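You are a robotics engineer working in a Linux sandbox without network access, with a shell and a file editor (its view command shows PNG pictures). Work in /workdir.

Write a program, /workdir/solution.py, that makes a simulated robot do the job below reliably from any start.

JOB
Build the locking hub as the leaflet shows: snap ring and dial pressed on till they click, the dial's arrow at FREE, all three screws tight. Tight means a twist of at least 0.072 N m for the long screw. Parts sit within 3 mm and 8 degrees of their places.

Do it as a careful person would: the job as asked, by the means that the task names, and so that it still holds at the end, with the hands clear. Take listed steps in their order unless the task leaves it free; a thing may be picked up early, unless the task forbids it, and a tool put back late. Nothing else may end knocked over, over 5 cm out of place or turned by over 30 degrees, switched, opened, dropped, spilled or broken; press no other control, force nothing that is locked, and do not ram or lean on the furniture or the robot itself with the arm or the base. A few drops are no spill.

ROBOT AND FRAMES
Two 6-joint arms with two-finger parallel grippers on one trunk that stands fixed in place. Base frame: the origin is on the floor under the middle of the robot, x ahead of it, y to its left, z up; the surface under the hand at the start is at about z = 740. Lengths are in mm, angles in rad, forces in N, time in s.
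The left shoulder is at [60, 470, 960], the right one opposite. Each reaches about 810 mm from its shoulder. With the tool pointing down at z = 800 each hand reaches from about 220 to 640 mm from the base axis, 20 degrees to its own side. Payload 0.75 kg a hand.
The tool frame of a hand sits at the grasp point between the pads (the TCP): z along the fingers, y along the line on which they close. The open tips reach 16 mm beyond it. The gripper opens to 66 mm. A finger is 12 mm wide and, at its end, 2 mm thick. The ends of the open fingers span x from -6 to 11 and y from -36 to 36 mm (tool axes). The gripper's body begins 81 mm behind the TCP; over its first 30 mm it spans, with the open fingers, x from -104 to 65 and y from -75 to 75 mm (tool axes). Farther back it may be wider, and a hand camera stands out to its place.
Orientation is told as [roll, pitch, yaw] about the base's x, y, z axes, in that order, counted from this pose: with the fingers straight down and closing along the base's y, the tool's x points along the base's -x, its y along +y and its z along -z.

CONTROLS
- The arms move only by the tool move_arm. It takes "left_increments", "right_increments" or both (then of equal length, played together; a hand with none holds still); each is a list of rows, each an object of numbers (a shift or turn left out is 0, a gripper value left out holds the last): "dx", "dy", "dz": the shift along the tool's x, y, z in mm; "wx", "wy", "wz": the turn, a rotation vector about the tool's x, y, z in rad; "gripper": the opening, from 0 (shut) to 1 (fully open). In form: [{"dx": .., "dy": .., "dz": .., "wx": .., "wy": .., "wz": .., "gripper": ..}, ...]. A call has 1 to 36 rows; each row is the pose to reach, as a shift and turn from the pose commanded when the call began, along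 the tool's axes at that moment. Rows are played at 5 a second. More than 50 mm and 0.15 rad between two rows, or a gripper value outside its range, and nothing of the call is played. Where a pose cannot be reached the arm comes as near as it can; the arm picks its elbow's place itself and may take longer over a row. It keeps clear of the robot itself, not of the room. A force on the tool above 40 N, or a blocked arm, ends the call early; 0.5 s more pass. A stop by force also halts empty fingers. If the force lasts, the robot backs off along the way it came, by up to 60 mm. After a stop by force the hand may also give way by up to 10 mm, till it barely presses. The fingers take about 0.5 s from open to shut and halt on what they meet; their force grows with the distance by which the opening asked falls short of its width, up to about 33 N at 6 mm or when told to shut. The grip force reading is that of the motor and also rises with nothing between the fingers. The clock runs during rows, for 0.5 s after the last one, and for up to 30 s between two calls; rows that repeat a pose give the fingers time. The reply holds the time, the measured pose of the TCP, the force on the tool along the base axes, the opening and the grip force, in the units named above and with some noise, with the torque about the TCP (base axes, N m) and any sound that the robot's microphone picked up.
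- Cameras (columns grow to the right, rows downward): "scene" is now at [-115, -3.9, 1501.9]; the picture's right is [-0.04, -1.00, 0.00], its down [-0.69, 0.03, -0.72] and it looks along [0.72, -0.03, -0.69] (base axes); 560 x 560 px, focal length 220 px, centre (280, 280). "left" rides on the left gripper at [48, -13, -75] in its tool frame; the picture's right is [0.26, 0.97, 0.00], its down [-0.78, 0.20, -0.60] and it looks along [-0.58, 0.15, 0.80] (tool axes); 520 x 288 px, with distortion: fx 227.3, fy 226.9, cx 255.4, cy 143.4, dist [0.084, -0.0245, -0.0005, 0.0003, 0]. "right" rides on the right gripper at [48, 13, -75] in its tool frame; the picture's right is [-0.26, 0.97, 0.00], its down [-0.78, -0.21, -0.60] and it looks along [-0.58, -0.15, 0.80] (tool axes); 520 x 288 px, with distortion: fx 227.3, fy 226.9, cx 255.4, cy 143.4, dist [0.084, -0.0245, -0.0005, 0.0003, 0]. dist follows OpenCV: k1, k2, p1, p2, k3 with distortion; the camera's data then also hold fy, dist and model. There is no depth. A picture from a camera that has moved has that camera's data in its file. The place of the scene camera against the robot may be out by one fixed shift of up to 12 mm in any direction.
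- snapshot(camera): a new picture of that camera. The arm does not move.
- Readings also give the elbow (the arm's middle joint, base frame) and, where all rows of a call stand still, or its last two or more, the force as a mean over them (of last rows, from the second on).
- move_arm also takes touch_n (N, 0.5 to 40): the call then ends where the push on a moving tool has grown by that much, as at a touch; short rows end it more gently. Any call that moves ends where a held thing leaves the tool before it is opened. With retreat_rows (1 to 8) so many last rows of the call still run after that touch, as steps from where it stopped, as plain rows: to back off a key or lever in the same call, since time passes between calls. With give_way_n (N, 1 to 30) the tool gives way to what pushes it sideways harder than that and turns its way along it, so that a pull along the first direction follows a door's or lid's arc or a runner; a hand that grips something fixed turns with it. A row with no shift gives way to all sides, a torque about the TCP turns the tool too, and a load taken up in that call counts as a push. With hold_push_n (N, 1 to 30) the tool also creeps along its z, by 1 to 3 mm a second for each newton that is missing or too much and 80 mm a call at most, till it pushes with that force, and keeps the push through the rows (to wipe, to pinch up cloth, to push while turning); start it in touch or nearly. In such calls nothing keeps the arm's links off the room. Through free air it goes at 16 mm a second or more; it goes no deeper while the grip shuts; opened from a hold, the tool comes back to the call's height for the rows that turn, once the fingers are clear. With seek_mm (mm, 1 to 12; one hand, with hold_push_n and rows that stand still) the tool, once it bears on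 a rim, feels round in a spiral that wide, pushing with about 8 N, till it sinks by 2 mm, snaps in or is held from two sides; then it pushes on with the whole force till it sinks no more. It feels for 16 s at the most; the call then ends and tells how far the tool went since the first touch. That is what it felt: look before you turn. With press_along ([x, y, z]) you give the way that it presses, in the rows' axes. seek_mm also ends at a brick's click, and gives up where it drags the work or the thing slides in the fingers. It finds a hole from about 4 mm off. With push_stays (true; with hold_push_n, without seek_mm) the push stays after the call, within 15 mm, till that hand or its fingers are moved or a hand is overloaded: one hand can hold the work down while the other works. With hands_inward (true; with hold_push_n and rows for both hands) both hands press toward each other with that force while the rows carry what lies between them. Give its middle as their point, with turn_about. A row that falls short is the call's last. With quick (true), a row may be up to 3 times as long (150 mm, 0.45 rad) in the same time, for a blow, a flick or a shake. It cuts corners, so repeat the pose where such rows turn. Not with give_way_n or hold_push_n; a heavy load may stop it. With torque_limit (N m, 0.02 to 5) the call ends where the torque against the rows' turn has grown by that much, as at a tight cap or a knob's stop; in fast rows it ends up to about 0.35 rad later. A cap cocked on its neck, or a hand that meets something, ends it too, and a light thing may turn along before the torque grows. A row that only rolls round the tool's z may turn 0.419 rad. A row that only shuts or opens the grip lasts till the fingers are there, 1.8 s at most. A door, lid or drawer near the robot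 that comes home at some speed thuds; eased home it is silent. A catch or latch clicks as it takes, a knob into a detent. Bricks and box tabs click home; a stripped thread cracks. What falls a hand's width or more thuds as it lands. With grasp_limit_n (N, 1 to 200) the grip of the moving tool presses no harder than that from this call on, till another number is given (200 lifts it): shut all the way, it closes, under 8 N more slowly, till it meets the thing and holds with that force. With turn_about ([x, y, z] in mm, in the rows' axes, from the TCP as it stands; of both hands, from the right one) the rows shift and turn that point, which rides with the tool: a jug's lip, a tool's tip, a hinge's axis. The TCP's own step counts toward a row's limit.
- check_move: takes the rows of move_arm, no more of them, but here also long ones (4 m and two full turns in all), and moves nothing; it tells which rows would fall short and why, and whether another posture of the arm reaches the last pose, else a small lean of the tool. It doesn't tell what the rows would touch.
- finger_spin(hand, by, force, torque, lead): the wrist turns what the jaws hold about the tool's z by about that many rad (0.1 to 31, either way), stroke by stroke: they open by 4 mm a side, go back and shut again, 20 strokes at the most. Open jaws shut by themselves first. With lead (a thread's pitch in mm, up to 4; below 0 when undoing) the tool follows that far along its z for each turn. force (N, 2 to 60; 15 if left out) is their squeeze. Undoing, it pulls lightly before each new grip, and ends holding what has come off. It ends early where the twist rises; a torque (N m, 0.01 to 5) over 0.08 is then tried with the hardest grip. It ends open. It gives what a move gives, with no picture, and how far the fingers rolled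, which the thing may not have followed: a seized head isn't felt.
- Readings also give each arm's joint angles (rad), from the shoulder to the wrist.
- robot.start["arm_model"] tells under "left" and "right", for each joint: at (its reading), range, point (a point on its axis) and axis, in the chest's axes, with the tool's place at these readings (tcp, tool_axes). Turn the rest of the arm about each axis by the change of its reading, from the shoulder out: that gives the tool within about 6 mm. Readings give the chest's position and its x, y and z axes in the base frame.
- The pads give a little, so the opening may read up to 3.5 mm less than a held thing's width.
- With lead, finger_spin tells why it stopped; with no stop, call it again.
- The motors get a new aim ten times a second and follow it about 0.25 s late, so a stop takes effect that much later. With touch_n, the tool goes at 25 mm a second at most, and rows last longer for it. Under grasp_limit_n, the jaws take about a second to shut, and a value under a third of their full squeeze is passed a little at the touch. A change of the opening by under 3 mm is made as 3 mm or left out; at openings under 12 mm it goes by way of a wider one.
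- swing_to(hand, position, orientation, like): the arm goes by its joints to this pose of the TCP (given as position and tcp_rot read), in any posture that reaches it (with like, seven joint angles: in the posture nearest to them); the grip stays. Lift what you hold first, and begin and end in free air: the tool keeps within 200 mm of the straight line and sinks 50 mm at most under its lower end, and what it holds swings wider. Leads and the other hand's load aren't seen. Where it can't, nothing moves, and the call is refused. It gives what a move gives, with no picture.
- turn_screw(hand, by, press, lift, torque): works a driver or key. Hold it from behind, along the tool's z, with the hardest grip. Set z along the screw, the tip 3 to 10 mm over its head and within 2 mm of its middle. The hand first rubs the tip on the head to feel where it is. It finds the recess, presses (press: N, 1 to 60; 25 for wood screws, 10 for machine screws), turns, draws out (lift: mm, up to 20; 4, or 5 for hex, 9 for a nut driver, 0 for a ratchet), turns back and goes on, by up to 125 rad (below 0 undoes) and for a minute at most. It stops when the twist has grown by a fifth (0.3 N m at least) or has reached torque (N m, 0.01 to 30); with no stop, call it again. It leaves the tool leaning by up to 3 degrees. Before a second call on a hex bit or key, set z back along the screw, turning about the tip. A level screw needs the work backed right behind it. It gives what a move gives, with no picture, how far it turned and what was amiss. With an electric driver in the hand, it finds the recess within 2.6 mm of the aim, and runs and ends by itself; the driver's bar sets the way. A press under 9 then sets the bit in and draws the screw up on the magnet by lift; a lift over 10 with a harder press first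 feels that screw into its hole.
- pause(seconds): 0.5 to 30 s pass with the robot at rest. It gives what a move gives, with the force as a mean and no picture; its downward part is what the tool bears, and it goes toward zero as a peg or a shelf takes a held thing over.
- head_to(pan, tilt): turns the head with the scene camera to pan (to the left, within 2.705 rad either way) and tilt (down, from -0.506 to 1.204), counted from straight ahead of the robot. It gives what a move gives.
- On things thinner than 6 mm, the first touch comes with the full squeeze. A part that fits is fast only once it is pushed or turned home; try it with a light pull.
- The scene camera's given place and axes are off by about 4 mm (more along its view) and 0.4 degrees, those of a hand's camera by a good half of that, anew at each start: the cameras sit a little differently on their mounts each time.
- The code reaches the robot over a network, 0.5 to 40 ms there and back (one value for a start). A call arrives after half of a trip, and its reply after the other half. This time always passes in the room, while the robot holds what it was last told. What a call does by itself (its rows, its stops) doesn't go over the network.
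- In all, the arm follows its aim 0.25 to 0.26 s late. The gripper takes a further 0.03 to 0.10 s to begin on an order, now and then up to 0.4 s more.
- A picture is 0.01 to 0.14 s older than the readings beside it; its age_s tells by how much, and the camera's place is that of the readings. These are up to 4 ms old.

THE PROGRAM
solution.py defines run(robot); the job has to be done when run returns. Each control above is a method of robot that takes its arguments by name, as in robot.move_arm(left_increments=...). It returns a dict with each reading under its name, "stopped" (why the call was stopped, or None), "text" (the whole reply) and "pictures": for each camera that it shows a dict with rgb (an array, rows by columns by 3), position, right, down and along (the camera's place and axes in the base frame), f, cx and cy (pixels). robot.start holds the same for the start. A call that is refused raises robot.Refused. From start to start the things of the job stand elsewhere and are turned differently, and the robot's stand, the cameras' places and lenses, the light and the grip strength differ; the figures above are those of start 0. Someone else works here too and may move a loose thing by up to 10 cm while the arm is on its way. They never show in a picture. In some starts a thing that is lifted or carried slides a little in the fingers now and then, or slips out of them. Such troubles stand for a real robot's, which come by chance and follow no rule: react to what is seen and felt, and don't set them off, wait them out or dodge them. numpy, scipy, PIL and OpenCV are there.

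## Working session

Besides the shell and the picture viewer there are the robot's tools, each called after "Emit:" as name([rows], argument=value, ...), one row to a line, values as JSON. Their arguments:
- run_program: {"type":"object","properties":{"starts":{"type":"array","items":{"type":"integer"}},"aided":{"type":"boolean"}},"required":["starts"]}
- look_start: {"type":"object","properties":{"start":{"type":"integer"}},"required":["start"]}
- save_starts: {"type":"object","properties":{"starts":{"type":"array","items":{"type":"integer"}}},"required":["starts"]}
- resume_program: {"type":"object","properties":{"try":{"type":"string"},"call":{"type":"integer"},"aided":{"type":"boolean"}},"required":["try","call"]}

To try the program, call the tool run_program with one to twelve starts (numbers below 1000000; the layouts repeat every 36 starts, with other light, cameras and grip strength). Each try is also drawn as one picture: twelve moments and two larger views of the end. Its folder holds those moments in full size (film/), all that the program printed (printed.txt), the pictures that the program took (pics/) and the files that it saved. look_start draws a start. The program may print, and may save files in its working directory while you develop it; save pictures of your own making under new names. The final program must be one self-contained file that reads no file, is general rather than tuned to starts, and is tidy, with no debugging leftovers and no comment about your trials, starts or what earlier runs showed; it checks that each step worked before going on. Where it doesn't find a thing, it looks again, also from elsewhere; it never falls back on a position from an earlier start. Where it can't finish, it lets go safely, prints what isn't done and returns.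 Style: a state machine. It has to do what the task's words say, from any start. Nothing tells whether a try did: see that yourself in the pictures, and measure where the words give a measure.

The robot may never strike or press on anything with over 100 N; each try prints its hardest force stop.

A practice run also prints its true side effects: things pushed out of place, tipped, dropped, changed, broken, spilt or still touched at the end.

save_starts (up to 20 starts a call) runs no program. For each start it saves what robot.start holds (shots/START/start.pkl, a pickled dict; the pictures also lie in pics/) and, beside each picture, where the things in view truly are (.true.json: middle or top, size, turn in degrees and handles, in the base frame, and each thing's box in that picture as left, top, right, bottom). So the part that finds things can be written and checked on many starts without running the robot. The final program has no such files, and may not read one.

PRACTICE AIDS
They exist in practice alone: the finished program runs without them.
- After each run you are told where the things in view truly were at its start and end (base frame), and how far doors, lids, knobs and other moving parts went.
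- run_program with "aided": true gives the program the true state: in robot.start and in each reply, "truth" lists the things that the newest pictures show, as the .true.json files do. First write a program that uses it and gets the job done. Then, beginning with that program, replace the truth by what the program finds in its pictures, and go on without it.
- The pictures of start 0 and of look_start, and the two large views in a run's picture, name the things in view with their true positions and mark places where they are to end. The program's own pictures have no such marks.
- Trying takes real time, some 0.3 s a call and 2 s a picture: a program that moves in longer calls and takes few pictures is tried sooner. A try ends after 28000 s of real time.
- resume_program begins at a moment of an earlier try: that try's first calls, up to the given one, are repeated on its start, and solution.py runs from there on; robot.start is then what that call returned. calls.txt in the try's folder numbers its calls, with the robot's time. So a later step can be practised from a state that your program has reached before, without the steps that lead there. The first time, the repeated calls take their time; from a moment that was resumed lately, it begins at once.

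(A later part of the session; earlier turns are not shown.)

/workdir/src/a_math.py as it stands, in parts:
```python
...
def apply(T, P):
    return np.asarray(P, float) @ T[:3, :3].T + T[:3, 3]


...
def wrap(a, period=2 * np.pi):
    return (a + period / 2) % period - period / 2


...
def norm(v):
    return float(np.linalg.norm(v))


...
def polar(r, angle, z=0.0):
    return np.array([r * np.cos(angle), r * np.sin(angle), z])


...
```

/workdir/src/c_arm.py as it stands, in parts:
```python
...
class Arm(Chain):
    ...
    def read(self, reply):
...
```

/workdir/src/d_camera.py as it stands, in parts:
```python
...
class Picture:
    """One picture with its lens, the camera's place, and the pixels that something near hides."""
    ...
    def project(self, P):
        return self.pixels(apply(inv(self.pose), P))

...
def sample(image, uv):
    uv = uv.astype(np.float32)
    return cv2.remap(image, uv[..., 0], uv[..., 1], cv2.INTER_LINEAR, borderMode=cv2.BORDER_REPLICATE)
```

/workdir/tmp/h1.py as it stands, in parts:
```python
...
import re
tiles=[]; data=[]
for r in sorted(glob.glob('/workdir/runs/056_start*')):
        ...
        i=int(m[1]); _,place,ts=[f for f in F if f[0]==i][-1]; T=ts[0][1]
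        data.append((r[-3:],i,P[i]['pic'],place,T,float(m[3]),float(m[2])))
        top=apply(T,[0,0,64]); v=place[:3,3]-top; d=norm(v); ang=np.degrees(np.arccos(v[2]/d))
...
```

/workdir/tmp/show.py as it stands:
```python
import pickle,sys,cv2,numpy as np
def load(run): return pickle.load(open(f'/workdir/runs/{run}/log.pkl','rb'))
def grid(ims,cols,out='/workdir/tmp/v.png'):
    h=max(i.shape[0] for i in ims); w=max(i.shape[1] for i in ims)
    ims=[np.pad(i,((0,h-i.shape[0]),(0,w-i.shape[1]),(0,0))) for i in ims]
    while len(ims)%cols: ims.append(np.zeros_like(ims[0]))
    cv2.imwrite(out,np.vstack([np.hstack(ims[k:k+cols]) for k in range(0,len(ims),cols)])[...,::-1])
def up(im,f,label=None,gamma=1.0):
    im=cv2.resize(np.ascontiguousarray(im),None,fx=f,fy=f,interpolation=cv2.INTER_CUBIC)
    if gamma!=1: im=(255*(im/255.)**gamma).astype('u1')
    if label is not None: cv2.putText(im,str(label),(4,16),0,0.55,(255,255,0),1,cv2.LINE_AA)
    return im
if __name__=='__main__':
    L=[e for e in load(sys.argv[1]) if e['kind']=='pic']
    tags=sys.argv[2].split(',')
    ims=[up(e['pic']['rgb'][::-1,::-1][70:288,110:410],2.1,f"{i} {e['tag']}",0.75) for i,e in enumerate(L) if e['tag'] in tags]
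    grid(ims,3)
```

```bash
cd /workdir; cat src/e_shapes.py src/f_plan.py; cat tmp/env.py; grep TOP runs/056_start108/dbg.txt | head -3
```

```text
# ---------------------------------------------------------------- the parts of the hub
#
# A part's frame lies in the middle of its underside, with its axes as the base's once it is fitted.
# The base's frame lies in the middle of the flange's top.

FLANGE = 770.0
BOLT_CIRCLE = 37.5
SCREW_PLACES = [polar(BOLT_CIRCLE, np.radians(a)) for a in (0, 130, -130)]
PIN_PLACES = [polar(BOLT_CIRCLE, np.radians(a)) for a in (45, -45)]
ARROW = [(1.55, -12.2), (1.55, 7.7), (4.5, 7.7), (0, 20.1), (-4.5, 7.7), (-1.55, 7.7), (-1.55, -12.2), (1.55, -12.2)]


def holes(radius, z, places):
    return [circle(radius, z, LIGHT, place, hole=True) for place in places]


def tabs(inner, outer, half, z, tone, hole=False):
    """The outline of two lugs or keyways, to the left and to the right."""
    corners = np.array([(half, inner), (half, outer), (-half, outer), (-half, inner)])
    return [rim(side * corners, z, tone, 1.0, hole) for side in (1, -1)]


def between_tabs(edges):
    return edges[abs(edges[:, 0]) > 5.5]


def ring(outer, inner, height, tone, bevel):
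    return Shape(walls=[Wall(polygon(outer), 0, height, tone, bevel),
                        Wall(polygon(inner), 0, height, tone + 0.5 * LIGHT, bevel, brow=LIGHT, hole=True)],
                 tubes=[tube(outer - 1, 0.5, height - 0.5, inner + 0.8)])


BASE = Shape([*holes(2.45, 0, SCREW_PLACES), *holes(4.05, 0, PIN_PLACES), circle(6.75, 33.1, ANY),
              *[circle(5.1, -18.2, LIGHT, corner) for corner in rectangle(46.35, 58.4)[:4]]],
             [Wall(rectangle(58.6, 70.75), -29, -22, DARK, 0.4, step=4.0),
              Wall(polygon(48.05), -22, 0, ANY, 0.0, foot=False, brow=ANY)],
             [tube(47.0, -22, -0.5), tube(9.5, 0, 24), tube(7.5, 0, 32)])
PIN = Shape(walls=[Wall(polygon(3.95, n=28), 0, 26, DARK, 0.7)], tubes=[tube(3.3, 0.8, 25.2)])
WASHER = ring(19.0, 11.5, 4, YELLOW, 0.35)
GEAR = Shape([rim([polar(11.65, k * np.pi / 3 + np.pi / 6)[:2] for k in range(7)], 20, LIGHT, 1.5, hole=True)],
             [Wall(polygon(18.65), 0, 20, DARK, 0.5)], [tube(17.5, 0.6, 19.4, 12.5)])
SNAP_RING = ring(14.0, 8.45, 6, YELLOW, 0.3)
SPRING = Shape(walls=[Wall(polygon(24.35), 0.5, 26, BLUE, 0.0), Wall(polygon(20.4), 0.5, 26, BLUE, 0.0, hole=True)],
               tubes=[tube(23.5, 1, 25, 21.5)])
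BODY = Shape([circle(44.9, 34, LIGHT), between_tabs(circle(30.1, 34, LIGHT, hole=True)), *holes(2.95, 34, SCREW_PLACES),
              *holes(3.95, 34, PIN_PLACES), *tabs(31.5, 35.05, 3.95, 34, LIGHT, hole=True)],
             [Wall(polygon(45.05), 0, 34, ANY, 0.5, top=False)], [tube(44.2, 0.6, 33.5, 30.8)])
CLUTCH = Shape(walls=[Wall(polygon(29.5), 0.8, 14, YELLOW, 0.0),
                      *[Wall(rectangle(3.6, 2.9, (0, y)), 0.8, 14, YELLOW, 0.0, step=1.5) for y in (-30.9, 30.9)]],
               tubes=[tube(28.9, 1.2, 13.6, 18), *[tube(2.8, 1.2, 13.6, centre=(0, y)) for y in (-30.5, 30.5)]])
CAM = Shape([circle(7.0, 25.6, ANY)],
            [Wall(polygon(27.0), 5.6, 14.3, LIGHT), Wall(polygon(6.9), 14.3, 25.6, ANY, foot=False, top=False)],
            [tube(26.3, 6.1, 13.8), tube(6.3, 13, 25.1)])
COVER = Shape([circle(7.5, 20, ANY, hole=True), *holes(2.95, 20, SCREW_PLACES), circle(3.0, 20, GREEN, (0, 30.7)),
               circle(3.0, 20, RED, (0, -30.7))],
              [Wall(polygon(45.0), 0.6, 20, DARK, 0.05, brow=ANY)], [tube(44.2, 1.0, 19.5, 8.0)])
SCREW = Shape([circle(2.75, 64, LIGHT, hole=True)],
              [Wall(polygon(4.55, n=30), 60.5, 64, ANY, 0.65, step=1.0), Wall(polygon(2.5), 0, 60, ANY, top=False, step=3.0)],
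              [tube(3.85, 60.7, 63.3)])
DIAL = Shape([rim(ARROW, 25, LIGHT, 1.3)],
             [Wall(polygon(26.5), 1.0, 8, RED), Wall(rectangle(6.15, 21.75), 8, 25, RED, 0.4, foot=False)],
             [tube(25.7, 1.5, 7.5), *[tube(5.7, 7, 24.3, centre=(0, y)) for y in np.linspace(-15.5, 15.5, 9)]])

DRIVER = Shape(walls=[Wall(polygon(2.95), 4, 43.5, ANY, foot=False, top=False),
                      Wall(rounded_square(13.1, 3.0), 43.5, 47.5, YELLOW, 0.8, top=False),
                      Wall(rounded_square(12.1, 3.0), 55.1, 57.6, 0.5 * DARK - YELLOW, 0.0, top=False),
                      Wall(rounded_square(16.3), 66.3, 88, DARK, foot=False, top=False),
                      Wall(rounded_square(16.3), 88, 90.1, YELLOW, 0.0, top=False),
                      Wall(rounded_square(15.6), 90.9, 93, YELLOW, 0.0, foot=False)],
               tubes=[tube(11.2, 44, 66), tube(15.1, 66, 90.5), tube(2.3, 4, 43)])
BOARD = Shape(holes(4.2, 18, [(-35.4, 69.6), (35.4, 69.6)]), [Wall(rectangle(75.5, 100.8), 0, 12, YELLOW, step=12.0)])
HOLDER = Shape(walls=[Wall(rectangle(30, 69.3), 0, 12, YELLOW, step=4.0),
                      Wall(rectangle(14, 59), 12, 51, YELLOW, foot=False, brow=LIGHT, step=4.0)],
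               tubes=[tube(13, 12, 50, centre=(0, y)) for y in np.linspace(-46, 46, 9)])


class Part(Thing):
    """A loose part, how it is gripped, and where it goes. Its pose is where it was last seen.

    period: the turn after which it looks the same (0 if round). span: its width between the fingers.
    aside: how far from its axis the fingers close. low: how far above its underside the fingertips end.
    avoid: how far the fingers must keep round from its lugs or keyways. steep: the most lean that it is lifted with.
    mate: the shape that it is aimed by. nose: how far above its underside it meets that.
    play, sway: how far off its mate's axis, and how far tilted, it may be when it is lowered.
    entry, free, seat: how high over the flange it meets its mate, is let go, and is at home.
    push: the most force that it is lowered with. force: the most that it is pressed home with, if it has to be.
    """

    def __init__(self, name, shape, radius, height, span, low, entry, free, seat, period=0.0, aside=0.0, avoid=0.0,
                 steep=1.0, place=(0, 0), mate=BASE, nose=0.0, play=1.7, sway=0.12, squeeze=200.0, spare=7.0, push=3.0,
                 force=0.0):
        super().__init__(shape, None)
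        self.name, self.radius, self.height, self.period, self.mate = name, radius, height, period, mate
        self.span, self.low, self.aside, self.avoid, self.steep, self.squeeze = span, low, aside, avoid, steep, squeeze
        self.entry, self.free, self.seat, self.play, self.push, self.force = entry, free, seat, play, push, force
        self.opening, self.lowest, self.nose, self.sway = min(span + 2 * spare, OPENING), low, pose(UP * nose), sway
        self.home, self.rod = pose([place[0], place[1], seat]), height > 3 * radius
        self.pressed, self.dropped, self.coaxed, self.leads, self.doubted = False, False, 0, [], []

    def hull(self, T):
        return apply(T, [polar(self.radius, a, z) for a in np.arange(12) * np.pi / 6 for z in (0, self.height)])

    def leans(self, T):
        return not self.rod and tilt_of(T) > 0.1

    def attitudes(self):
        """The axes that it may have at rest: standing, and, if it is a thin rod, lying."""
        turns = np.arange(12 if self.shape is PIN else 24) * np.pi / 12
        return [[np.eye(3)], [rot_z(turn) @ rot_y(np.pi / 2) for turn in turns]][:1 + (self.radius < 10)]

    def laid(self, R, place):
        """Its pose when it rests with these axes, with its middle over a place."""
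        hull = self.hull(pose(R=R))
        return pose(place - np.r_[hull.mean(0)[:2], hull[:, 2].min()], R)


class Screw(Part):
    """owed: the turning that the fingers still have to give it. untried: the turns that its recess may have."""

    TURNS = np.arange(18) * np.pi / 36

    def __init__(self, place):
        super().__init__("long screw", SCREW, 4.6, 64, 9.2, 57.5, 54, 4, -6, place=place, mate=COVER, push=6.0)
        self.owed, self.untried, self.tight = 14 * np.pi, np.ones(18, bool), False

    def tried_by(self, first, sweep):
        """The turns of the recess at which a driver takes hold and still has room to twist, as it sweeps clockwise."""
        return (first - self.TURNS) % (np.pi / 2) < sweep - 0.4


def list_parts():
    """The parts in the leaflet's order."""
    return [*[Part("dowel pin", PIN, 4, 26, 8, 15, 0, -8, -11, place=place, play=1.8, push=13.0, force=30.0)
              for place in PIN_PLACES],
            Part("bronze thrust washer", WASHER, 19, 4, 38, -2.5, 24, 5, 0, sway=0.3),
            Part("drive gear", GEAR, 19, 20, 38, 8, 33, 6, 4, period=np.pi / 3, push=6.0),
            Part("snap ring", SNAP_RING, 14, 6, 28, -0.5, 33, 27.5, 25, sway=0.3, force=36.0),
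            Part("return spring", SPRING, 24.5, 26, 49, 15, 26, 2, 0, play=4.0, squeeze=12.0),
            Part("hub body", BODY, 45, 34, 15, 22, 15, 5, 0, period=2 * np.pi, aside=37.2, avoid=0.45),
            Part("clutch ring", CLUTCH, 33.5, 14, 59, 7.5, 34, 28.5, 26, period=np.pi, avoid=0.45),
            Part("nylon cam", CAM, 27, 26, 14, 16, 40, 36, 35),
            Part("hub cover", COVER, 45, 20, 40.5, 13, 49, 49, 34, period=2 * np.pi, aside=25.0, steep=0.36, spare=3.0,
                 mate=CAM, nose=17.0, play=0.9, sway=0.25),
            *map(Screw, SCREW_PLACES),
            Part("hub dial", DIAL, 26.5, 25, 53, 2.5, 61, 57, 54, period=2 * np.pi, mate=CAM, spare=6.0, force=36.0)]


def make_driver():
    return Part("stubby screwdriver", DRIVER, 18, 95, 34, 68, 60, 59.5, 56, period=np.pi / 2)


# ---------------------------------------------------------------- room and grips

HEADINGS = np.radians(np.arange(0, 360, 10))
LEANS = np.array([0.0, 0.1, 0.2, 0.28, 0.35, 0.42, 0.48, 0.54, 0.6, 0.66, 0.72, 0.78, 0.86, 0.94])
SLANTS = (-0.68, -0.6, -0.53, 0.0, 0.3, 0.55, 0.8, 0.88, 0.95)
TURNS = np.array([pose(R=rot_z(turn)) for turn in HEADINGS])
SWING_STEP = 0.06

# Points on the hand and its wrist, each with the room that it needs.
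FINGER_POINTS = np.array([[x, y, 17.6 - s, 0.5 + 0.06 * s] for s in (0, 4, 9, 15, 23, 33, 45, 60, 80)
                          for x in np.linspace(-1.5 - 0.36 * s, 8.3 + 0.2 * s, 3)
                          for y in (0.09 * s, min(2 + 0.4 * s, 24.0))])
BODY_POINTS = np.array([[x, y, -81, 5] for x in (-30, 0, 30) for y in np.arange(-75, 76, 15)]
                       + [[x, y, z, 4] for x, z in ((57, -68), (70, -85)) for y in (-27, -13, 0, 13, 27)]
                       + [[x, y, -81, 5] for x in (-104, -80, -55) for y in (-30, 0, 30)]
                       + [[0, 0, z, 42] for z in (-130, -165, -200)], float)
SIGHT_LINE = np.array([[48 - 45 * t, y * (1 - t), -75 + 89 * t, 2.0] for t in np.arange(0.15, 0.8, 0.08) for y in (-13, 13)])
PAD = np.array([[x, 0, 18.2 - 0.122 * (8.3 - x) - s] for s in np.arange(0, 9, 0.5)
                for x in np.linspace(-1.5 - 0.36 * s, 8.3 + 0.2 * s, 21)])


def hand_points(opening):
    fingers = [np.c_[points, FINGER_POINTS[:, 3]] for points in on_fingers(FINGER_POINTS[:, :3], opening)]
    return np.vstack([*fingers, BODY_POINTS])


def bulk(arm, opening=0.0):
    """Points on a hand and on what it holds, each with the room that it needs."""
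    points = [hand_points(max(arm.width, opening))]
    if arm.held:
        hull = arm.held.part.hull(arm.held.pose)
        points.append(np.c_[np.vstack([hull, (hull[::2] + hull[1::2]) / 2]), np.full(36, 2.0)])
    return np.vstack(points)


def apart(T, points, other):
    """The room that is left between a hand at poses T and the other hand."""
    P, others = carry(T, points), bulk(other)
    room = (cdist(P.reshape(-1, 3), apply(other.tool, others[:, :3])) - others[:, 3]).min(1)
    return (room.reshape(P.shape[:-1]) - points[:, 3]).min(-1)


def block(T, top, radius=0.0, half=(0, 0)):
    """Something that stands on the table: a box with rounded corners, or a cylinder."""
    return np.array([T[0, 3], T[1, 3], yaw_of(T), half[0], half[1], radius, top])


def gaps(P, blocks):
    """The distances from points to blocks; below zero inside."""
    x, y, yaw, half_x, half_y, radius, top = np.array(blocks).T
    dx, dy = P[..., :1] - x, P[..., 1:2] - y
    u = abs(dx * np.cos(yaw) + dy * np.sin(yaw)) - half_x
    v = abs(dy * np.cos(yaw) - dx * np.sin(yaw)) - half_y
    side = np.hypot(np.maximum(u, 0), np.maximum(v, 0)) + np.minimum(np.maximum(u, v), 0) - radius
    over = P[..., 2:3] - top
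    return np.hypot(np.maximum(side, 0), np.maximum(over, 0)) + np.minimum(np.maximum(side, over), 0)


def clearance(T, points, blocks):
    """The room that is left round the hand at poses T."""
    blocks = np.array(blocks)
    near = gaps(T[..., :3, 3].reshape(-1, 3), blocks).min(0)
    return (gaps(carry(T, points), blocks[near <= max(160.0, near.min())]).min(-1) - points[:, 3]).min(-1)


def pinch_pose(place, heading, lean):
    """The tool's pose with the lowest few millimetres of the pads round a place, and their ends level with it."""
    pad = PAD @ tool_axes(0, lean).T
    lowest = pad[:, 2].min()
    middle = pad[pad[:, 2] < lowest + 4.0, 0].mean()
    return pose(place - rot_z(heading) @ [middle, 0, lowest], tool_axes(heading, lean))


def grip_pose(part, heading, lean, side=1):
    """The tool's pose in the frame of a part that stands."""
    return pinch_pose(rot_z(heading) @ [0, side * part.aside, part.low], heading, lean)


def lying_grips(part, T):
    """The tool's poses in the frame of a rod that lies at T: near its upper end, with the fingertips just off the ground."""
    place = apply(T, [0, 0, part.height - (6.5 if part.shape is PIN else 11.0)]) - UP * (part.radius - 0.8)
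    along = np.arctan2(T[1, 2], T[0, 2])
    return inv(T) @ np.array([pinch_pose(place, along + turn, lean) for turn in (0, np.pi) for lean in SLANTS])


def tips_height(T):
    """The height at which the fingertips end, in the frame that the tool's pose is given in."""
    return apply(T, PAD)[:, 2].min()


def fingertip(R):
    """The point of the tool with which the shut fingers touch a level face."""
    heights = PAD @ R[2]
    return PAD[heights < heights.min() + 0.8].mean(0)


def swing(arm, T, grip):
    """The tool's poses as it turns clockwise about an upright part that it holds with this grip."""
    start = arm.azimuth(T[:3, 3]) - heading_of(T @ grip)
    return np.array([T @ pose(R=rot_z(start + turn)) for turn in np.arange(2.4, -2.4, -SWING_STEP)]) @ grip


def all_grips(part):
    """A part's grips, by heading and then by side and lean, what each is worth in itself, and which can lift it."""
    sides = (1, -1) if part.aside else (1,)
    grips = np.array([[grip_pose(part, heading, lean, side) for side in sides for lean in LEANS] for heading in HEADINGS])
    allowed = np.where(abs(wrap(HEADINGS, np.pi)) >= part.avoid, 0.0, -9.0)
    leans = np.tile(LEANS, len(sides))
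    cost = 0.5 * np.minimum(leans / part.steep, 1) ** 2 + 3.0 * np.maximum(leans - 0.72, 0) * (leans <= part.steep)
    return grips, allowed[:, None] - cost, leans <= part.steep


def ease(arm, T, lift, points, blocks, close=()):
    """How comfortable working poses are, from 0 up to 2, or -1 where they will not do.

    The hand has to reach `lift` mm higher too. It should have room to `blocks`, and a clear view past them,
    and must not touch those in `close`.
    """
    slack = np.minimum(arm.slack(T), arm.slack(shifted(T, UP * lift)) + 3.0)
    value, reached = np.full(slack.shape, -1.0), slack >= 0
    if reached.any():
        T = T[reached]
        room = np.where(clearance(T, points, close) < 0, -1.0, clearance(T, points, blocks))
        comfort = np.sqrt(np.clip(slack[reached] / 28.0, 0, 1)) + np.sqrt(np.clip(room / 10.0, 0, 1))
        value[reached] = np.where(room < 0, -1.0, comfort * np.where(clearance(T, SIGHT_LINE, blocks) < 0, 0.6, 1.0))
    return value


def longest_arc(arm, poses, points, blocks, slack=-3.0):
    """The longest run of these poses that an arm can pass through."""
    runs, count = ndimage.label((arm.slack(poses) > slack) & (clearance(poses, points, blocks) > 0))
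    return max([poses[runs == k + 1] for k in range(count)], key=len, default=poses[:0])


class Clutter(Thing):
    """Blocks, as something that hides other things in a picture."""

    def __init__(self, blocks):
        super().__init__(self, np.eye(4))
        self.blocks = np.array(blocks)

    def hides(self, P, eye):
        near = self.blocks[gaps(P.mean(0), self.blocks) < 140] if len(P) else []
        if not len(near):
            return np.zeros(len(P), bool)
        return gaps(P[:, None] + unit(eye - P)[:, None] * np.arange(1.4, 9.0, 0.6)[:, None] ** 2, near).min((1, 2)) < -1


def viewpoints(arm, target, distance, blocks, leans=(0.0, 0.15, 0.3, 0.45, 0.6, 0.75)):
    """Poses from which the hand's camera sees a point just beyond the open fingers, with their headings."""
    sight = unit(np.array([-17.0, 0.0, 50.0]) - arm.mount[:3, 3])
    points, views = hand_points(OPENING), []
    for lean in leans:
        for turn in np.arange(-1.2, 1.21, 0.2):
            R = tool_axes(arm.azimuth(target) + turn, lean)
            T = pose(target - R @ (arm.mount[:3, 3] + distance * sight), R)
            if arm.slack(T) > 6 and clearance(T, points, blocks) > 12:
                views.append((turn, lean, T))
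    return views


def watch_pose(arm, R, target, distance, blocks):
    """The pose with these axes from which the camera sees a point between the fingers, backed off till there is room."""
    sight = unit(np.array([10.0, 0.0, 52.0]) - arm.mount[:3, 3])
    T, points = pose(target - R @ (arm.mount[:3, 3] + distance * sight), R), hand_points(OPENING)
    for _ in range(30):
        if clearance(T, points, blocks) > 8:
            break
        T = shifted(T, UP * 2 - 2 * R[:, 2])
    return arm.raised(T, 0)
import sys,glob,time; sys.path.insert(0,'/workdir/tmp')
from show import *
for f in sorted(glob.glob('/workdir/src/*.py')): exec(compile(open(f).read(),f,'exec'))
np.set_printoptions(precision=2,suppress=True,linewidth=190)
DEG=np.array([1,1,1,57.3,57.3,57.3])
_c={}
Picture.rgb=property(lambda p:np.clip(np.exp((p.tones+(300 if p.tones.mean()<100 else 0))/60)-25,0,255))
def stream(path):
    if path in _c: return _c[path]
    out=[]
    with open(path,'rb') as f:
        while True:
            try: out.append(pickle.load(f))
            except EOFError: _c[path]=out; return out
def last_run(k=-1): return sorted(glob.glob('/workdir/runs/*'))[k]
def rundir(n):
    if n=='-': return last_run()
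    return sorted(glob.glob('/workdir/runs/%03d_*'%int(n)))[0] if str(n).isdigit() else '/workdir/runs/'+n
def mk(e,block=True,other=None):
    p=Picture(e['pic'],e['place'])
    for x in [e]*block+[other]*(other is not None):
        for H in FINGER_HULLS:
            for V in on_fingers(H,x['width']): p.cover(apply(x['tool'],V))
    return p
def overlay(p,things,crop=150,k=440,centre=None,label=None,dots=True,place=None,hiding=(),flip=True):
    """things: [(shape, pose)]"""
    z=k/crop; keep=p.pose
    if place is not None: p.pose=place
    im=cv2.resize((255*(p.rgb/255)**.7).astype('u1'),None,fx=z,fy=z,interpolation=cv2.INTER_CUBIC)
    ts=[Thing(*t) for t in things]
    if dots and ts:
        f=Fit(ts,[p],{},(),hiding=[Thing(*t) for t in hiding])
        for t in ts:
            E=f.visible(t,p,list(f.poses.keys()-{p}))
            if not len(E): continue
            T=f.between(p,t); m=Match(p,T,E,2); uv=p.pixels(apply(T,E[:,:3]))
            for (u,v),o in zip((uv+.5)*z-.5,p.clear(uv)):
                if o: cv2.circle(im,(int(round(u)),int(round(v))),1,(0,255,255),-1)
            uv=p.pixels(apply(T,m.points))
            for (u,v),d in zip((uv+.5)*z-.5,np.linalg.norm(uv-m.targets,axis=1)):
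                if d<1: cv2.circle(im,(int(round(u)),int(round(v))),1,(255,0,255),-1)
    c=(p.project(apply(things[-1][1],[0,0,8]) if centre is None else centre)*z).astype(int); p.pose=keep
    x0=int(np.clip(c[0]-k//2,0,max(0,im.shape[1]-k))); y0=int(np.clip(c[1]-k//2,0,max(0,im.shape[0]-k)))
    im=im[y0:y0+k,x0:x0+k]
    im=(im[::-1,::-1] if flip else im).copy()
    if label is not None: cv2.putText(im,str(label),(4,16),0,0.55,(255,255,0),1,cv2.LINE_AA)
    return im
def tune(score,x,step=0.3,rounds=3,between=None):
    x=np.array(x,float)
    for r in range(rounds):
        if between: between(x)
        base=score(x)
        for k in range(len(x)):
            for d in (step,-step):
                moved=False
                while True:
                    y=x.copy(); y[k]+=d; v=score(y)
                    if v>base+2e-4: x,base,moved=y,v,True
                    else: break
                if moved: break
        step*=0.6
    print('dims',x,'score %.3f'%base); return x
TOP 0 pic 49 score 0.83 d 118 a 6 heading 160 
TOP 0 pic 50 score 0.82 d 120 a 5 heading 160 
TOP 0 pic 51 score 0.82 d 123 a 5 heading 160 
```

```bash
cd /workdir; export OMP_NUM_THREADS=1 OPENBLAS_NUM_THREADS=1; cat tmp/x26.py; python3 - <<'E'
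s=open('tmp/h1.py').read()
s=s.replace("m=re.match(r'TOP \\d pic (\\d+) score (\\S+).*yaw (\\S+)',l)","m=re.match(r'TOP \\d pic (\\d+) score (\\S+)',l)")
s=s.replace("tiles=[]; data=[]","tiles=[]; data=[]; YAW=dict(zip(range(108,120),(-76,-94,-89,-84,-86,-97,-101,-108,-109,-85,-72,-94)))")
s=s.replace("float(m[3])","YAW[int(r[-3:])]")
open('tmp/h1.py','w').write(s)
E
python3 tmp/h1.py
```

```text
def run(robot):
    w = Job(Rec(robot))
    drive(w, w.prepare, lambda w, s: s == w.choose, most=3)
    arm = w.arms[0]
    for k, screw in enumerate(w.parts[10:13]):
        if screw.pose is None: continue
        used = []
        for n in range(3):
            top = apply(screw.pose, [0, 0, 64])
            views = [(c + sum(0.3 * (abs(wrap(heading_of(T) - h)) < 0.9) for h in used), T) for c, T in w.views_down(arm, top)]
            if not views: say('no views'); break
            w.use(arm)
            T = w.travel(arm, ranked(views), OPENING); used.append(heading_of(T))
            p = arm.look()
            score, found = spot(SCREW, [p], [screw.pose], 6, RESTING * [1, 1, 0.3, 1, 1, 1], hiding=[Clutter(w.blocks(screw))])
            v = p.pose[:3, 3] - apply(found, [0, 0, 64])
            say('TOP', k, 'pic', p.index, 'score %.2f' % score, 'd %.0f a %.0f' % (norm(v), np.degrees(np.arccos(v[2] / norm(v)))), 'heading', round(np.degrees(used[-1])), truth_of(w, screw, found))
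            note_pose(p, SCREW, found)
    arm = w.arms[1]
    w.use(arm); w.park(arm)
    J = lambda: np.array(arm.reply['right_joint angles'])
    q = np.array([0.2, -0.3, 2.3, 0.0, 0.3, 0.0]); say('neutral', arm.nominal(q)[:3, 3], np.arccos(-arm.nominal(q)[2, 2]))
    arm.follow(arm.joint_path(arm.q, q)); say('plus', J())
    q2 = q * [1, 1, 1, 1, -1, 1]
    arm.bend = -1
    arm.follow(arm.joint_path(q, q2)); say('minus by rows', J(), arm.q)
    if J()[5] < 0:
        for target in ([0.2, -0.3, 2.3, 1.2, -0.8, -0.6], [0.2, -0.3, 2.3, -1.2, -0.8, 0.6], q2):
            arm.follow(arm.joint_path(arm.q, np.array(target))); say('  moved', J(), arm.q)
        arm.bend = 1
        arm.follow(arm.joint_path(q2, q)); say('plus by rows', J(), arm.q)
    say('DONE real', _time.time() - _t0)
```

View /workdir/tmp/v.png

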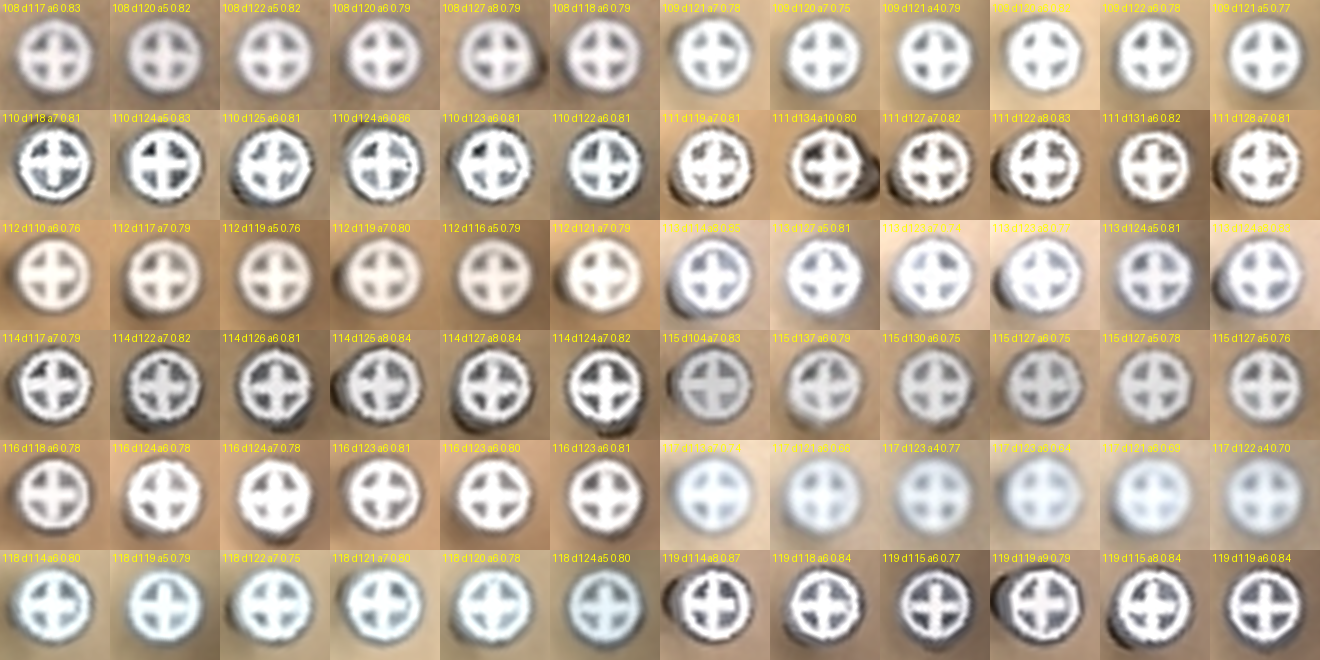

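```bash
cd /workdir; export OMP_NUM_THREADS=1 OPENBLAS_NUM_THREADS=1; cat src/d_camera.py; sed -n 1,60p src/a_math.py | grep -n "def " ; grep -n "def " src/a_math.py src/d_fit.py; cat tmp/dev.py
```

```text
# ---------------------------------------------------------------- pictures

LIGHT = np.array([1.0, 1.0, 1.0]) / 3
DARK = -LIGHT
RED = np.array([1.0, -0.5, -0.5])
GREEN = np.array([-0.5, 1.0, -0.5])
YELLOW = np.array([0.5, 0.5, -1.0])
BLUE = np.array([-1.0, 0.0, 1.0])
ANY = np.zeros(3)

FINGER = np.array([[8.3, 0.75, 18.2], [-1.5, 0.3, 17.0], [-23.6, 6.3, -45.0], [17.1, 19.1, -25.0]])
FINGER_HULLS = [
    np.vstack([FINGER, [[-34, 9, -75], [20.5, 26, -42], [18, 7, -36], [20, 34, -70]]]),
    np.array([[18, 7, -36], [25, 8, -46], [28, 9, -56], [27, 10, -66], [18, 26, -36], [25, 26, -46],
              [28, 27, -56], [27, 28, -66], [0, 10, -75], [0, 30, -75]], float)]
HAND_HULLS = [np.array([[x, y, z] for x in (-30, 30) for y in (-75, 75) for z in (-81, -110)], float),
              np.array([[x, y, z] for x, z in ((57, -68), (70, -85), (30, -100), (30, -60)) for y in (-27, 27)], float),
              np.array([[x, y, z] for x in (-104, -40) for y in (-30, 30) for z in (-81, -110)], float)]


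def nominal_mount(sign):
    """A hand camera's place in the tool frame, as drawn."""
    along = unit(np.array([-0.577, -0.1535 * sign, 0.802]))
    right = np.array([-0.2565 * sign, 0.9665, 0.0])
    right = unit(right - along * (right @ along))
    return pose([47.7, 12.6 * sign, -74.8], np.column_stack([right, np.cross(along, right), along]))


def on_fingers(points, width):
    """Points of one finger, put on both fingers at this opening."""
    return [(points + [0, width / 2, 0]) * [1, side, 1] for side in (1, -1)]


class Picture:
    """One picture with its lens, the camera's place, and the pixels that something near hides."""

    def __init__(self, data, place, side=None):
        self.pose, self.side = place, side
        self.tones = 60 * np.log(data["rgb"].astype(np.float32) + 25)
        self.slopes = [ndimage.gaussian_filter(self.tones, (1.3, 1.3, 0), order) for order in ((0, 1, 0), (1, 0, 0))]
        self.focal = np.array([data["f"], data.get("fy", data["f"])])
        self.centre = np.array([data["cx"], data["cy"]])
        self.dist = np.asarray(data.get("dist", np.zeros(5)), float)
        self.blocked = np.zeros(self.tones.shape[:2], np.uint8)

    def pixels(self, P):
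        """Where points in the camera's frame are seen."""
        z = np.maximum(P[..., 2], 1.0)
        x, y = np.clip(P[..., 0] / z, -1.6, 1.6), np.clip(P[..., 1] / z, -1.6, 1.6)
        k1, k2, p1, p2, k3 = self.dist
        r = x * x + y * y
        g = 1 + np.minimum(r, 2.0) * (k1 + np.minimum(r, 2.0) * (k2 + r * k3))
        u = x * g + 2 * p1 * x * y + p2 * (r + 2 * x * x)
        v = y * g + p1 * (r + 2 * y * y) + 2 * p2 * x * y
        return np.stack([u, v], -1) * self.focal + self.centre

    def project(self, P):
        return self.pixels(apply(inv(self.pose), P))

    def rays(self, uv):
        K = np.array([[self.focal[0], 0, self.centre[0]], [0, self.focal[1], self.centre[1]], [0, 0, 1]])
        xy = cv2.undistortPoints(np.asarray(uv, float).reshape(-1, 1, 2), K, self.dist).reshape(-1, 2)
        return unit(np.c_[xy, np.ones(len(xy))]) @ self.pose[:3, :3].T

    def clear(self, uv):
        rows, cols = self.blocked.shape
        u, v = np.round(uv[..., 0]).astype(int), np.round(uv[..., 1]).astype(int)
        inside = (u > 2) & (u < cols - 3) & (v > 2) & (v < rows - 3)
        return inside & (self.blocked[np.clip(v, 0, rows - 1), np.clip(u, 0, cols - 1)] == 0)

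    def cover(self, points, margin=2):
        """Marks what the hull of these points hides."""
        a, b = np.triu_indices(len(points), 1)
        dense = np.vstack([points[a] + t * (points[b] - points[a]) for t in (0, 0.25, 0.5, 0.75, 1)])
        hull = cv2.convexHull(np.round(self.project(dense)).astype(np.int32))
        cv2.fillConvexPoly(self.blocked, hull, 1)
        cv2.polylines(self.blocked, [hull], True, 1, 2 * margin)


def sample(image, uv):
    uv = uv.astype(np.float32)
    return cv2.remap(image, uv[..., 0], uv[..., 1], cv2.INTER_LINEAR, borderMode=cv2.BORDER_REPLICATE)
16:def rot_x(a):
21:def rot_y(a):
26:def rot_z(a):
31:def rot_exp(w):
35:def rot_log(R):
39:def pose(p=(0, 0, 0), R=None):
47:def inv(T):
51:def apply(T, P):
55:def carry(T, P):
60:def shifted(T, d):
src/a_math.py:16:def rot_x(a):
src/a_math.py:21:def rot_y(a):
src/a_math.py:26:def rot_z(a):
src/a_math.py:31:def rot_exp(w):
src/a_math.py:35:def rot_log(R):
src/a_math.py:39:def pose(p=(0, 0, 0), R=None):
src/a_math.py:47:def inv(T):
src/a_math.py:51:def apply(T, P):
src/a_math.py:55:def carry(T, P):
src/a_math.py:60:def shifted(T, d):
src/a_math.py:66:def twist(x):
src/a_math.py:71:def untwist(T):
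src/a_math.py:75:def adjoint(T):
src/a_math.py:81:def wrap(a, period=2 * np.pi):
src/a_math.py:85:def unit(v):
src/a_math.py:89:def norm(v):
src/a_math.py:93:def ranked(options):
src/a_math.py:98:def best_of(options):
src/a_math.py:103:def polar(r, angle, z=0.0):
src/a_math.py:107:def yaw_of(T):
src/a_math.py:111:def tilt_of(T):
src/a_math.py:115:def lying(T):
src/a_math.py:119:def turn_between(a, b):
src/d_fit.py:8:def polygon(radius, centre=(0, 0), n=None):
src/d_fit.py:15:def rounded_square(half, power=2.7):
src/d_fit.py:20:def rectangle(half_x, half_y, centre=(0, 0)):
src/d_fit.py:24:def segment(a, b, out, tone, n):
src/d_fit.py:30:def rim(corners, z, tone, step=2.0, hole=False):
src/d_fit.py:37:def circle(radius, z, tone, centre=(0, 0), hole=False):
src/d_fit.py:41:def tube(outer, z0, z1, inner=0.0, centre=(0, 0)):
src/d_fit.py:48:    def __init__(self, corners, z0, z1, tone, bevel=0.3, foot=True, top=True, brow=None, hole=False, step=2.0):
src/d_fit.py:60:    def outline(self, eye):
src/d_fit.py:77:    def __init__(self, edges=(), walls=(), tubes=()):
src/d_fit.py:80:    def outline(self, eye):
src/d_fit.py:84:    def hides(self, P, eye):
src/d_fit.py:99:    def __init__(self, shape, pose):
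src/d_fit.py:103:def edges_in_view(shape, T, eye, others=()):
src/d_fit.py:111:def project_edges(picture, T, edges):
src/d_fit.py:121:def edge_strength(slope, edges):
src/d_fit.py:130:    def __init__(self, picture, T, edges, reach):
src/d_fit.py:147:    def weigh(self, T, scale):
src/d_fit.py:159:def doubt(sigmas, node=None, about=None):
src/d_fit.py:171:    def __init__(self, things, pictures, doubts, reaches=(5, 3, 2), starts=(), riding=(), hiding=()):
src/d_fit.py:183:    def between(self, a, b):
src/d_fit.py:186:    def visible(self, thing, picture, others):
src/d_fit.py:190:    def settle(self, doubts, riding, scale):
src/d_fit.py:210:    def covariance(self, node):
src/d_fit.py:213:    def score(self, *nodes, least=20):
src/d_fit.py:219:def agreement(shape, picture, T, shifts, hiding=()):
src/d_fit.py:232:def peaks(shape, picture, guesses, span, count, hiding=()):
src/d_fit.py:244:def best_turns(shape, pictures, T, period, count=2):
src/d_fit.py:252:def refine(shape, pictures, T, sigmas, reaches=(5, 3, 2), hiding=()):
src/d_fit.py:259:def spots(shape, pictures, guesses, span, sigmas, period=0.0, tries=3, hiding=()):
src/d_fit.py:268:def spot(shape, pictures, guesses, span, sigmas, period=0.0, tries=3, hiding=()):
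src/d_fit.py:273:def fit_mount(data, sign, width):


import pickle as _pk, time as _time, os, copy
np.set_printoptions(precision=2, suppress=True, linewidth=220)
DEG = np.array([1, 1, 1, 57.3, 57.3, 57.3])
class Rec:
    """dev wrapper: counts calls, keeps replies"""
    def __init__(s, robot, n=0):
        s._r = robot; s.n = n; s.start = robot.start; s.Refused = robot.Refused; s.truth = robot.start.get('truth') or []; s.t = 0; s.last = None
        global REC; REC = s
    def __getattr__(s, name):
        if name.startswith('_'): raise AttributeError(name)
        f = getattr(s._r, name)
        def call(**kw):
            r = f(**kw); s.n += 1; s.last = r; s.t = r.get('t', s.t)
            if r.get('truth'): s.truth = r['truth']
            if r.get('stopped'): say('  [%d] STOPPED: %s' % (s.n, r['stopped'][:150]))
            elif name != 'snapshot' and extra(r).strip() and 'every row' not in r['text']: say('  [%d] TEXT: %s' % (s.n, extra(r)[:160]))
            return r
        return call
def extra(r):
    skip = ('t:', 'left_', 'right_', 'chest', 'head pan', 'right joints', 'left joints', 'stops so far')
    return ' | '.join(l for l in r['text'].split('\n') if not l.startswith(skip))
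_out = open('dbg.txt', 'w'); _t0 = _time.time()
def say(*a):
    print(*a, file=_out); _out.flush()
PICS = []
_look = Arm.look
def look(self, *others):
    p = _look(self, *others); r = REC.last
    p.index = len(PICS); PICS.append(0)
    with open('pics.pkl', 'ab') as f:
        _pk.dump(dict(side=self.side, pic=r['pictures'][self.side], place=p.pose.copy(), tool=self.tool.copy(), q=self.q.copy(), width=self.width,
                      truth=r.get('truth'), call=REC.n, mount=self.mount.copy(), blocked=np.packbits(p.blocked)), f)
    return p
Arm.look = look
def shape_name(sh): return next((k for k, v in globals().items() if v is sh), None)
def note(fit):
    with open('fits2.pkl', 'ab') as f:
        for p in fit.poses:
            if isinstance(p, Picture):
                shown = {t for (q, t) in fit.matches if q is p}
                _pk.dump((p.index, fit.poses[p], [(shape_name(t.shape), T, t in shown) for t, T in fit.poses.items() if not isinstance(t, Picture)]), f)
def note_pose(p, shape, T):
    with open('fits2.pkl', 'ab') as f: _pk.dump((p.index, p.pose, [(shape_name(shape), T, True)]), f)
_follow = Arm.follow
def follow(self, path, opening=None, free=True, **o):
    q0 = self.q.copy(); r = _follow(self, path, opening, free, **o)
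    with open('moves.pkl', 'ab') as f:
        _pk.dump(dict(side=self.side, q0=q0, goal=path[-1], q=self.q.copy(), way=self.way.copy(), n=len(path), free=free, stop=r, force=self.force, call=REC.n,
                      err=self.tool[:3, 3] - self.true_pose(path[-1])[:3, 3], cmd=self.command.copy()), f)
    return r
Arm.follow = follow
def tpose(t):
    return pose([*t['centre'][:2], t['foot_top_z'][0]], rot_z(np.radians(t['yaw']) + np.pi / 2))
def truth_of(w, part, T):
    ts = sorted([t for t in REC.truth if t['name'] == part.name], key=lambda t: norm(np.array(t['centre'][:2]) - T[:2, 3]))[:1]
    return ' '.join('TRUE %d %d z%d..%d yaw %d tilt %d' % (*t['centre'][:2], *t['foot_top_z'], t['yaw'] + 90, t['tilt']) for t in ts)
class _P(_pk.Pickler):
    def persistent_id(s, o):
        if isinstance(o, Rec): return ('rec',)
        if isinstance(o, Shape) and shape_name(o): return ('g', shape_name(o))
        if isinstance(o, type) and globals().get(o.__name__) is o and o.__module__ == Job.__module__: return ('g', o.__name__)
class _U(_pk.Unpickler):
    def persistent_load(s, i): return REC if i[0] == 'rec' else globals()[i[1]]
def mark_point(w, tag):
    with open('ck_%s.pkl' % tag, 'wb') as f: _P(f).dump((REC.n, w))
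    say('== %s call %d t %.0f real %.0f' % (tag, REC.n, REC.t, _time.time() - _t0))
def restore(robot, path):
    Rec(robot); n, w = _U(open(path, 'rb')).load(); REC.n = n
    w.arms[0].partner, w.arms[1].partner = w.arms[::-1]
    for p, q in zip(w.parts, list_parts() if len(w.parts) == 14 else []): p.__dict__.update({k: v for k, v in q.__dict__.items() if k not in ('pose', 'mate', 'owed', 'untried', 'tight', 'pressed', 'low')})
    return w
def drive(w, state, stop=None, most=12, limit=9000):
    import traceback
    n = 0
    while state and not (stop and stop(w, state)):
        try: state = state()
        except (Trouble, REC.Refused, np.linalg.LinAlgError) as t:
            say('TROUBLE', type(t).__name__, t, 'in', state.__name__, 'setbacks', w.setbacks, 't', round(REC.t)); n += 1; w.setbacks += 1
            if not isinstance(t, Trouble): say(traceback.format_exc()[-900:])
            state = w.recover if w.setbacks < PATIENCE + 8 else None
            if n > most: print('too many troubles'); break
        except Exception:
            say('CRASH', traceback.format_exc()[-1500:]); print('crash'); break
        if _time.time() - _t0 > limit: print('out of time'); break
    say('END t %.0f real %.0f fitted %d tight %d troubles %d' % (REC.t, _time.time() - _t0, len(w.fitted), 3 - len(w.slack_screws()), n))
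    print('fitted %d troubles %d' % (len(w.fitted), n))
```

```bash
cd /workdir; export OMP_NUM_THREADS=1 OPENBLAS_NUM_THREADS=1; cat > tmp/h3.py <<'E'
exec(open('/workdir/tmp/env.py').read())
def cross_turn(picture, top, span=1.0, radii=(1.5, 1.9, 2.3, 2.7)):
    angles, steps = np.arange(32) * np.pi / 16, np.arange(-span, span + 0.1, 0.2)
    rings = np.array([polar(radius, angle) for radius in radii for angle in angles])
    centres = top + np.array([[x, y, 0] for x, y in product(steps, steps)])
    tones = sample(picture.tones, picture.project(centres[:, None] + rings)).mean(2).reshape(-1, len(radii), 32).mean(1)
    waves = np.fft.ifft(tones)[:, 1:16]
    k = (abs(waves[:, 3]) - 0.3*np.sqrt((abs(waves[:, :3])**2).sum(1))).argmax()
    return np.angle(waves[k, 3]) / 4, abs(waves[k, 3]) / norm(abs(waves[k])), abs(waves[k,3]), centres[k]-top
data=pickle.load(open('/workdir/tmp/tops.pkl','rb'))
for span in (1.0,2.4):
  res=[]
  for s,i,pic,place,T,yaw,score in data:
    p=Picture(pic,place); a,c,m,d=cross_turn(p,apply(T,[0,0,64]),span)
    res.append((int(s),np.degrees(wrap(a-np.radians(yaw),np.pi/2)),c,m,*d[:2]))
  res=np.array(res)
  for s in np.unique(res[:,0]):
    r=res[res[:,0]==s]; print(int(s),np.round(r[:,1]).astype(int),'clar',r[:,2].min().round(2),'amp',r[:,3].min().round(1),r[:,4:].mean(0),r[:,4:].std(0))
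E
python3 tmp/h3.py
```

```text
108 [ 0 -1  1  1  1  0  0  0 -1] clar 0.88 amp 4.6 [0.07 0.16] [0.21 0.13]
109 [ 1  1  1  1  0  1 -1 -2  0] clar 0.9 amp 3.9 [0.13 0.09] [0.09 0.17]
110 [ 0  0  0  1  0  0  0  1 -2] clar 0.88 amp 5.9 [0.18 0.  ] [0.06 0.16]
111 [ 0  1  0  0  1  1  0 -1  1] clar 0.77 amp 5.8 [0.18 0.18] [0.24 0.15]
112 [ 1  0  0  0  1 -1  0  0 -1] clar 0.89 amp 4.4 [0.16 0.2 ] [0.13 0.13]
113 [1 1 1 2 1 0 0 2 1] clar 0.83 amp 2.8 [0.18 0.18] [0.15 0.06]
114 [-1  0  1  1 -1  1  0  1  0] clar 0.88 amp 6.7 [0.18 0.2 ] [0.2  0.16]
115 [ 0  2  0  1  1  0  1  1 -2] clar 0.8 amp 4.3 [0.11 0.13] [0.1  0.09]
116 [-2  0  2 -1  0 -1  0  0  0] clar 0.84 amp 4.7 [0.13 0.04] [0.09 0.23]
117 [ 0 -2 -2 -1 -2  0  1  0 -1] clar 0.85 amp 2.1 [0.13 0.09] [0.09 0.14]
118 [ 0 -1  1 -1  0  0 -1 -2  0] clar 0.9 amp 3.8 [0.11 0.22] [0.14 0.15]
119 [-1 -1  0  0  0  0  1  1  0] clar 0.87 amp 6.8 [0.18 0.18] [0.15 0.15]
108 [ 0 -1  1  1  1  0  0  0 -1] clar 0.88 amp 4.6 [0.07 0.16] [0.21 0.13]
109 [ 1  1  1  1  0  1 -1 -2  0] clar 0.9 amp 3.9 [0.13 0.09] [0.09 0.17]
110 [ 0  0  0  1  0  0  0  1 -2] clar 0.88 amp 5.9 [0.18 0.  ] [0.06 0.16]
111 [ 0  1  0  0  1  1  0 -1  1] clar 0.77 amp 5.8 [0.18 0.18] [0.24 0.15]
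112 [ 1  0  0  0  1 -1  0  0 -1] clar 0.89 amp 4.4 [0.16 0.2 ] [0.13 0.13]
113 [1 1 1 2 1 0 0 2 1] clar 0.83 amp 2.8 [0.18 0.18] [0.15 0.06]
114 [-1  0  1  1 -1  1  0  1  0] clar 0.88 amp 6.7 [0.18 0.2 ] [0.2  0.16]
115 [ 0  2  0  1  1  0  1  1 -2] clar 0.8 amp 4.3 [0.11 0.13] [0.1  0.09]
116 [-2  0  2 -1  0 -1  0  0  0] clar 0.84 amp 4.7 [0.13 0.04] [0.09 0.23]
117 [ 0 -2 -2 -1 -2  0  1  0 -1] clar 0.85 amp 2.1 [0.13 0.09] [0.09 0.14]
118 [ 0 -1  1 -1  0  0 -1 -2  0] clar 0.9 amp 3.8 [0.11 0.22] [0.14 0.15]
119 [-1 -1  0  0  0  0  1  1  0] clar 0.87 amp 6.8 [0.18 0.18] [0.15 0.15]
```

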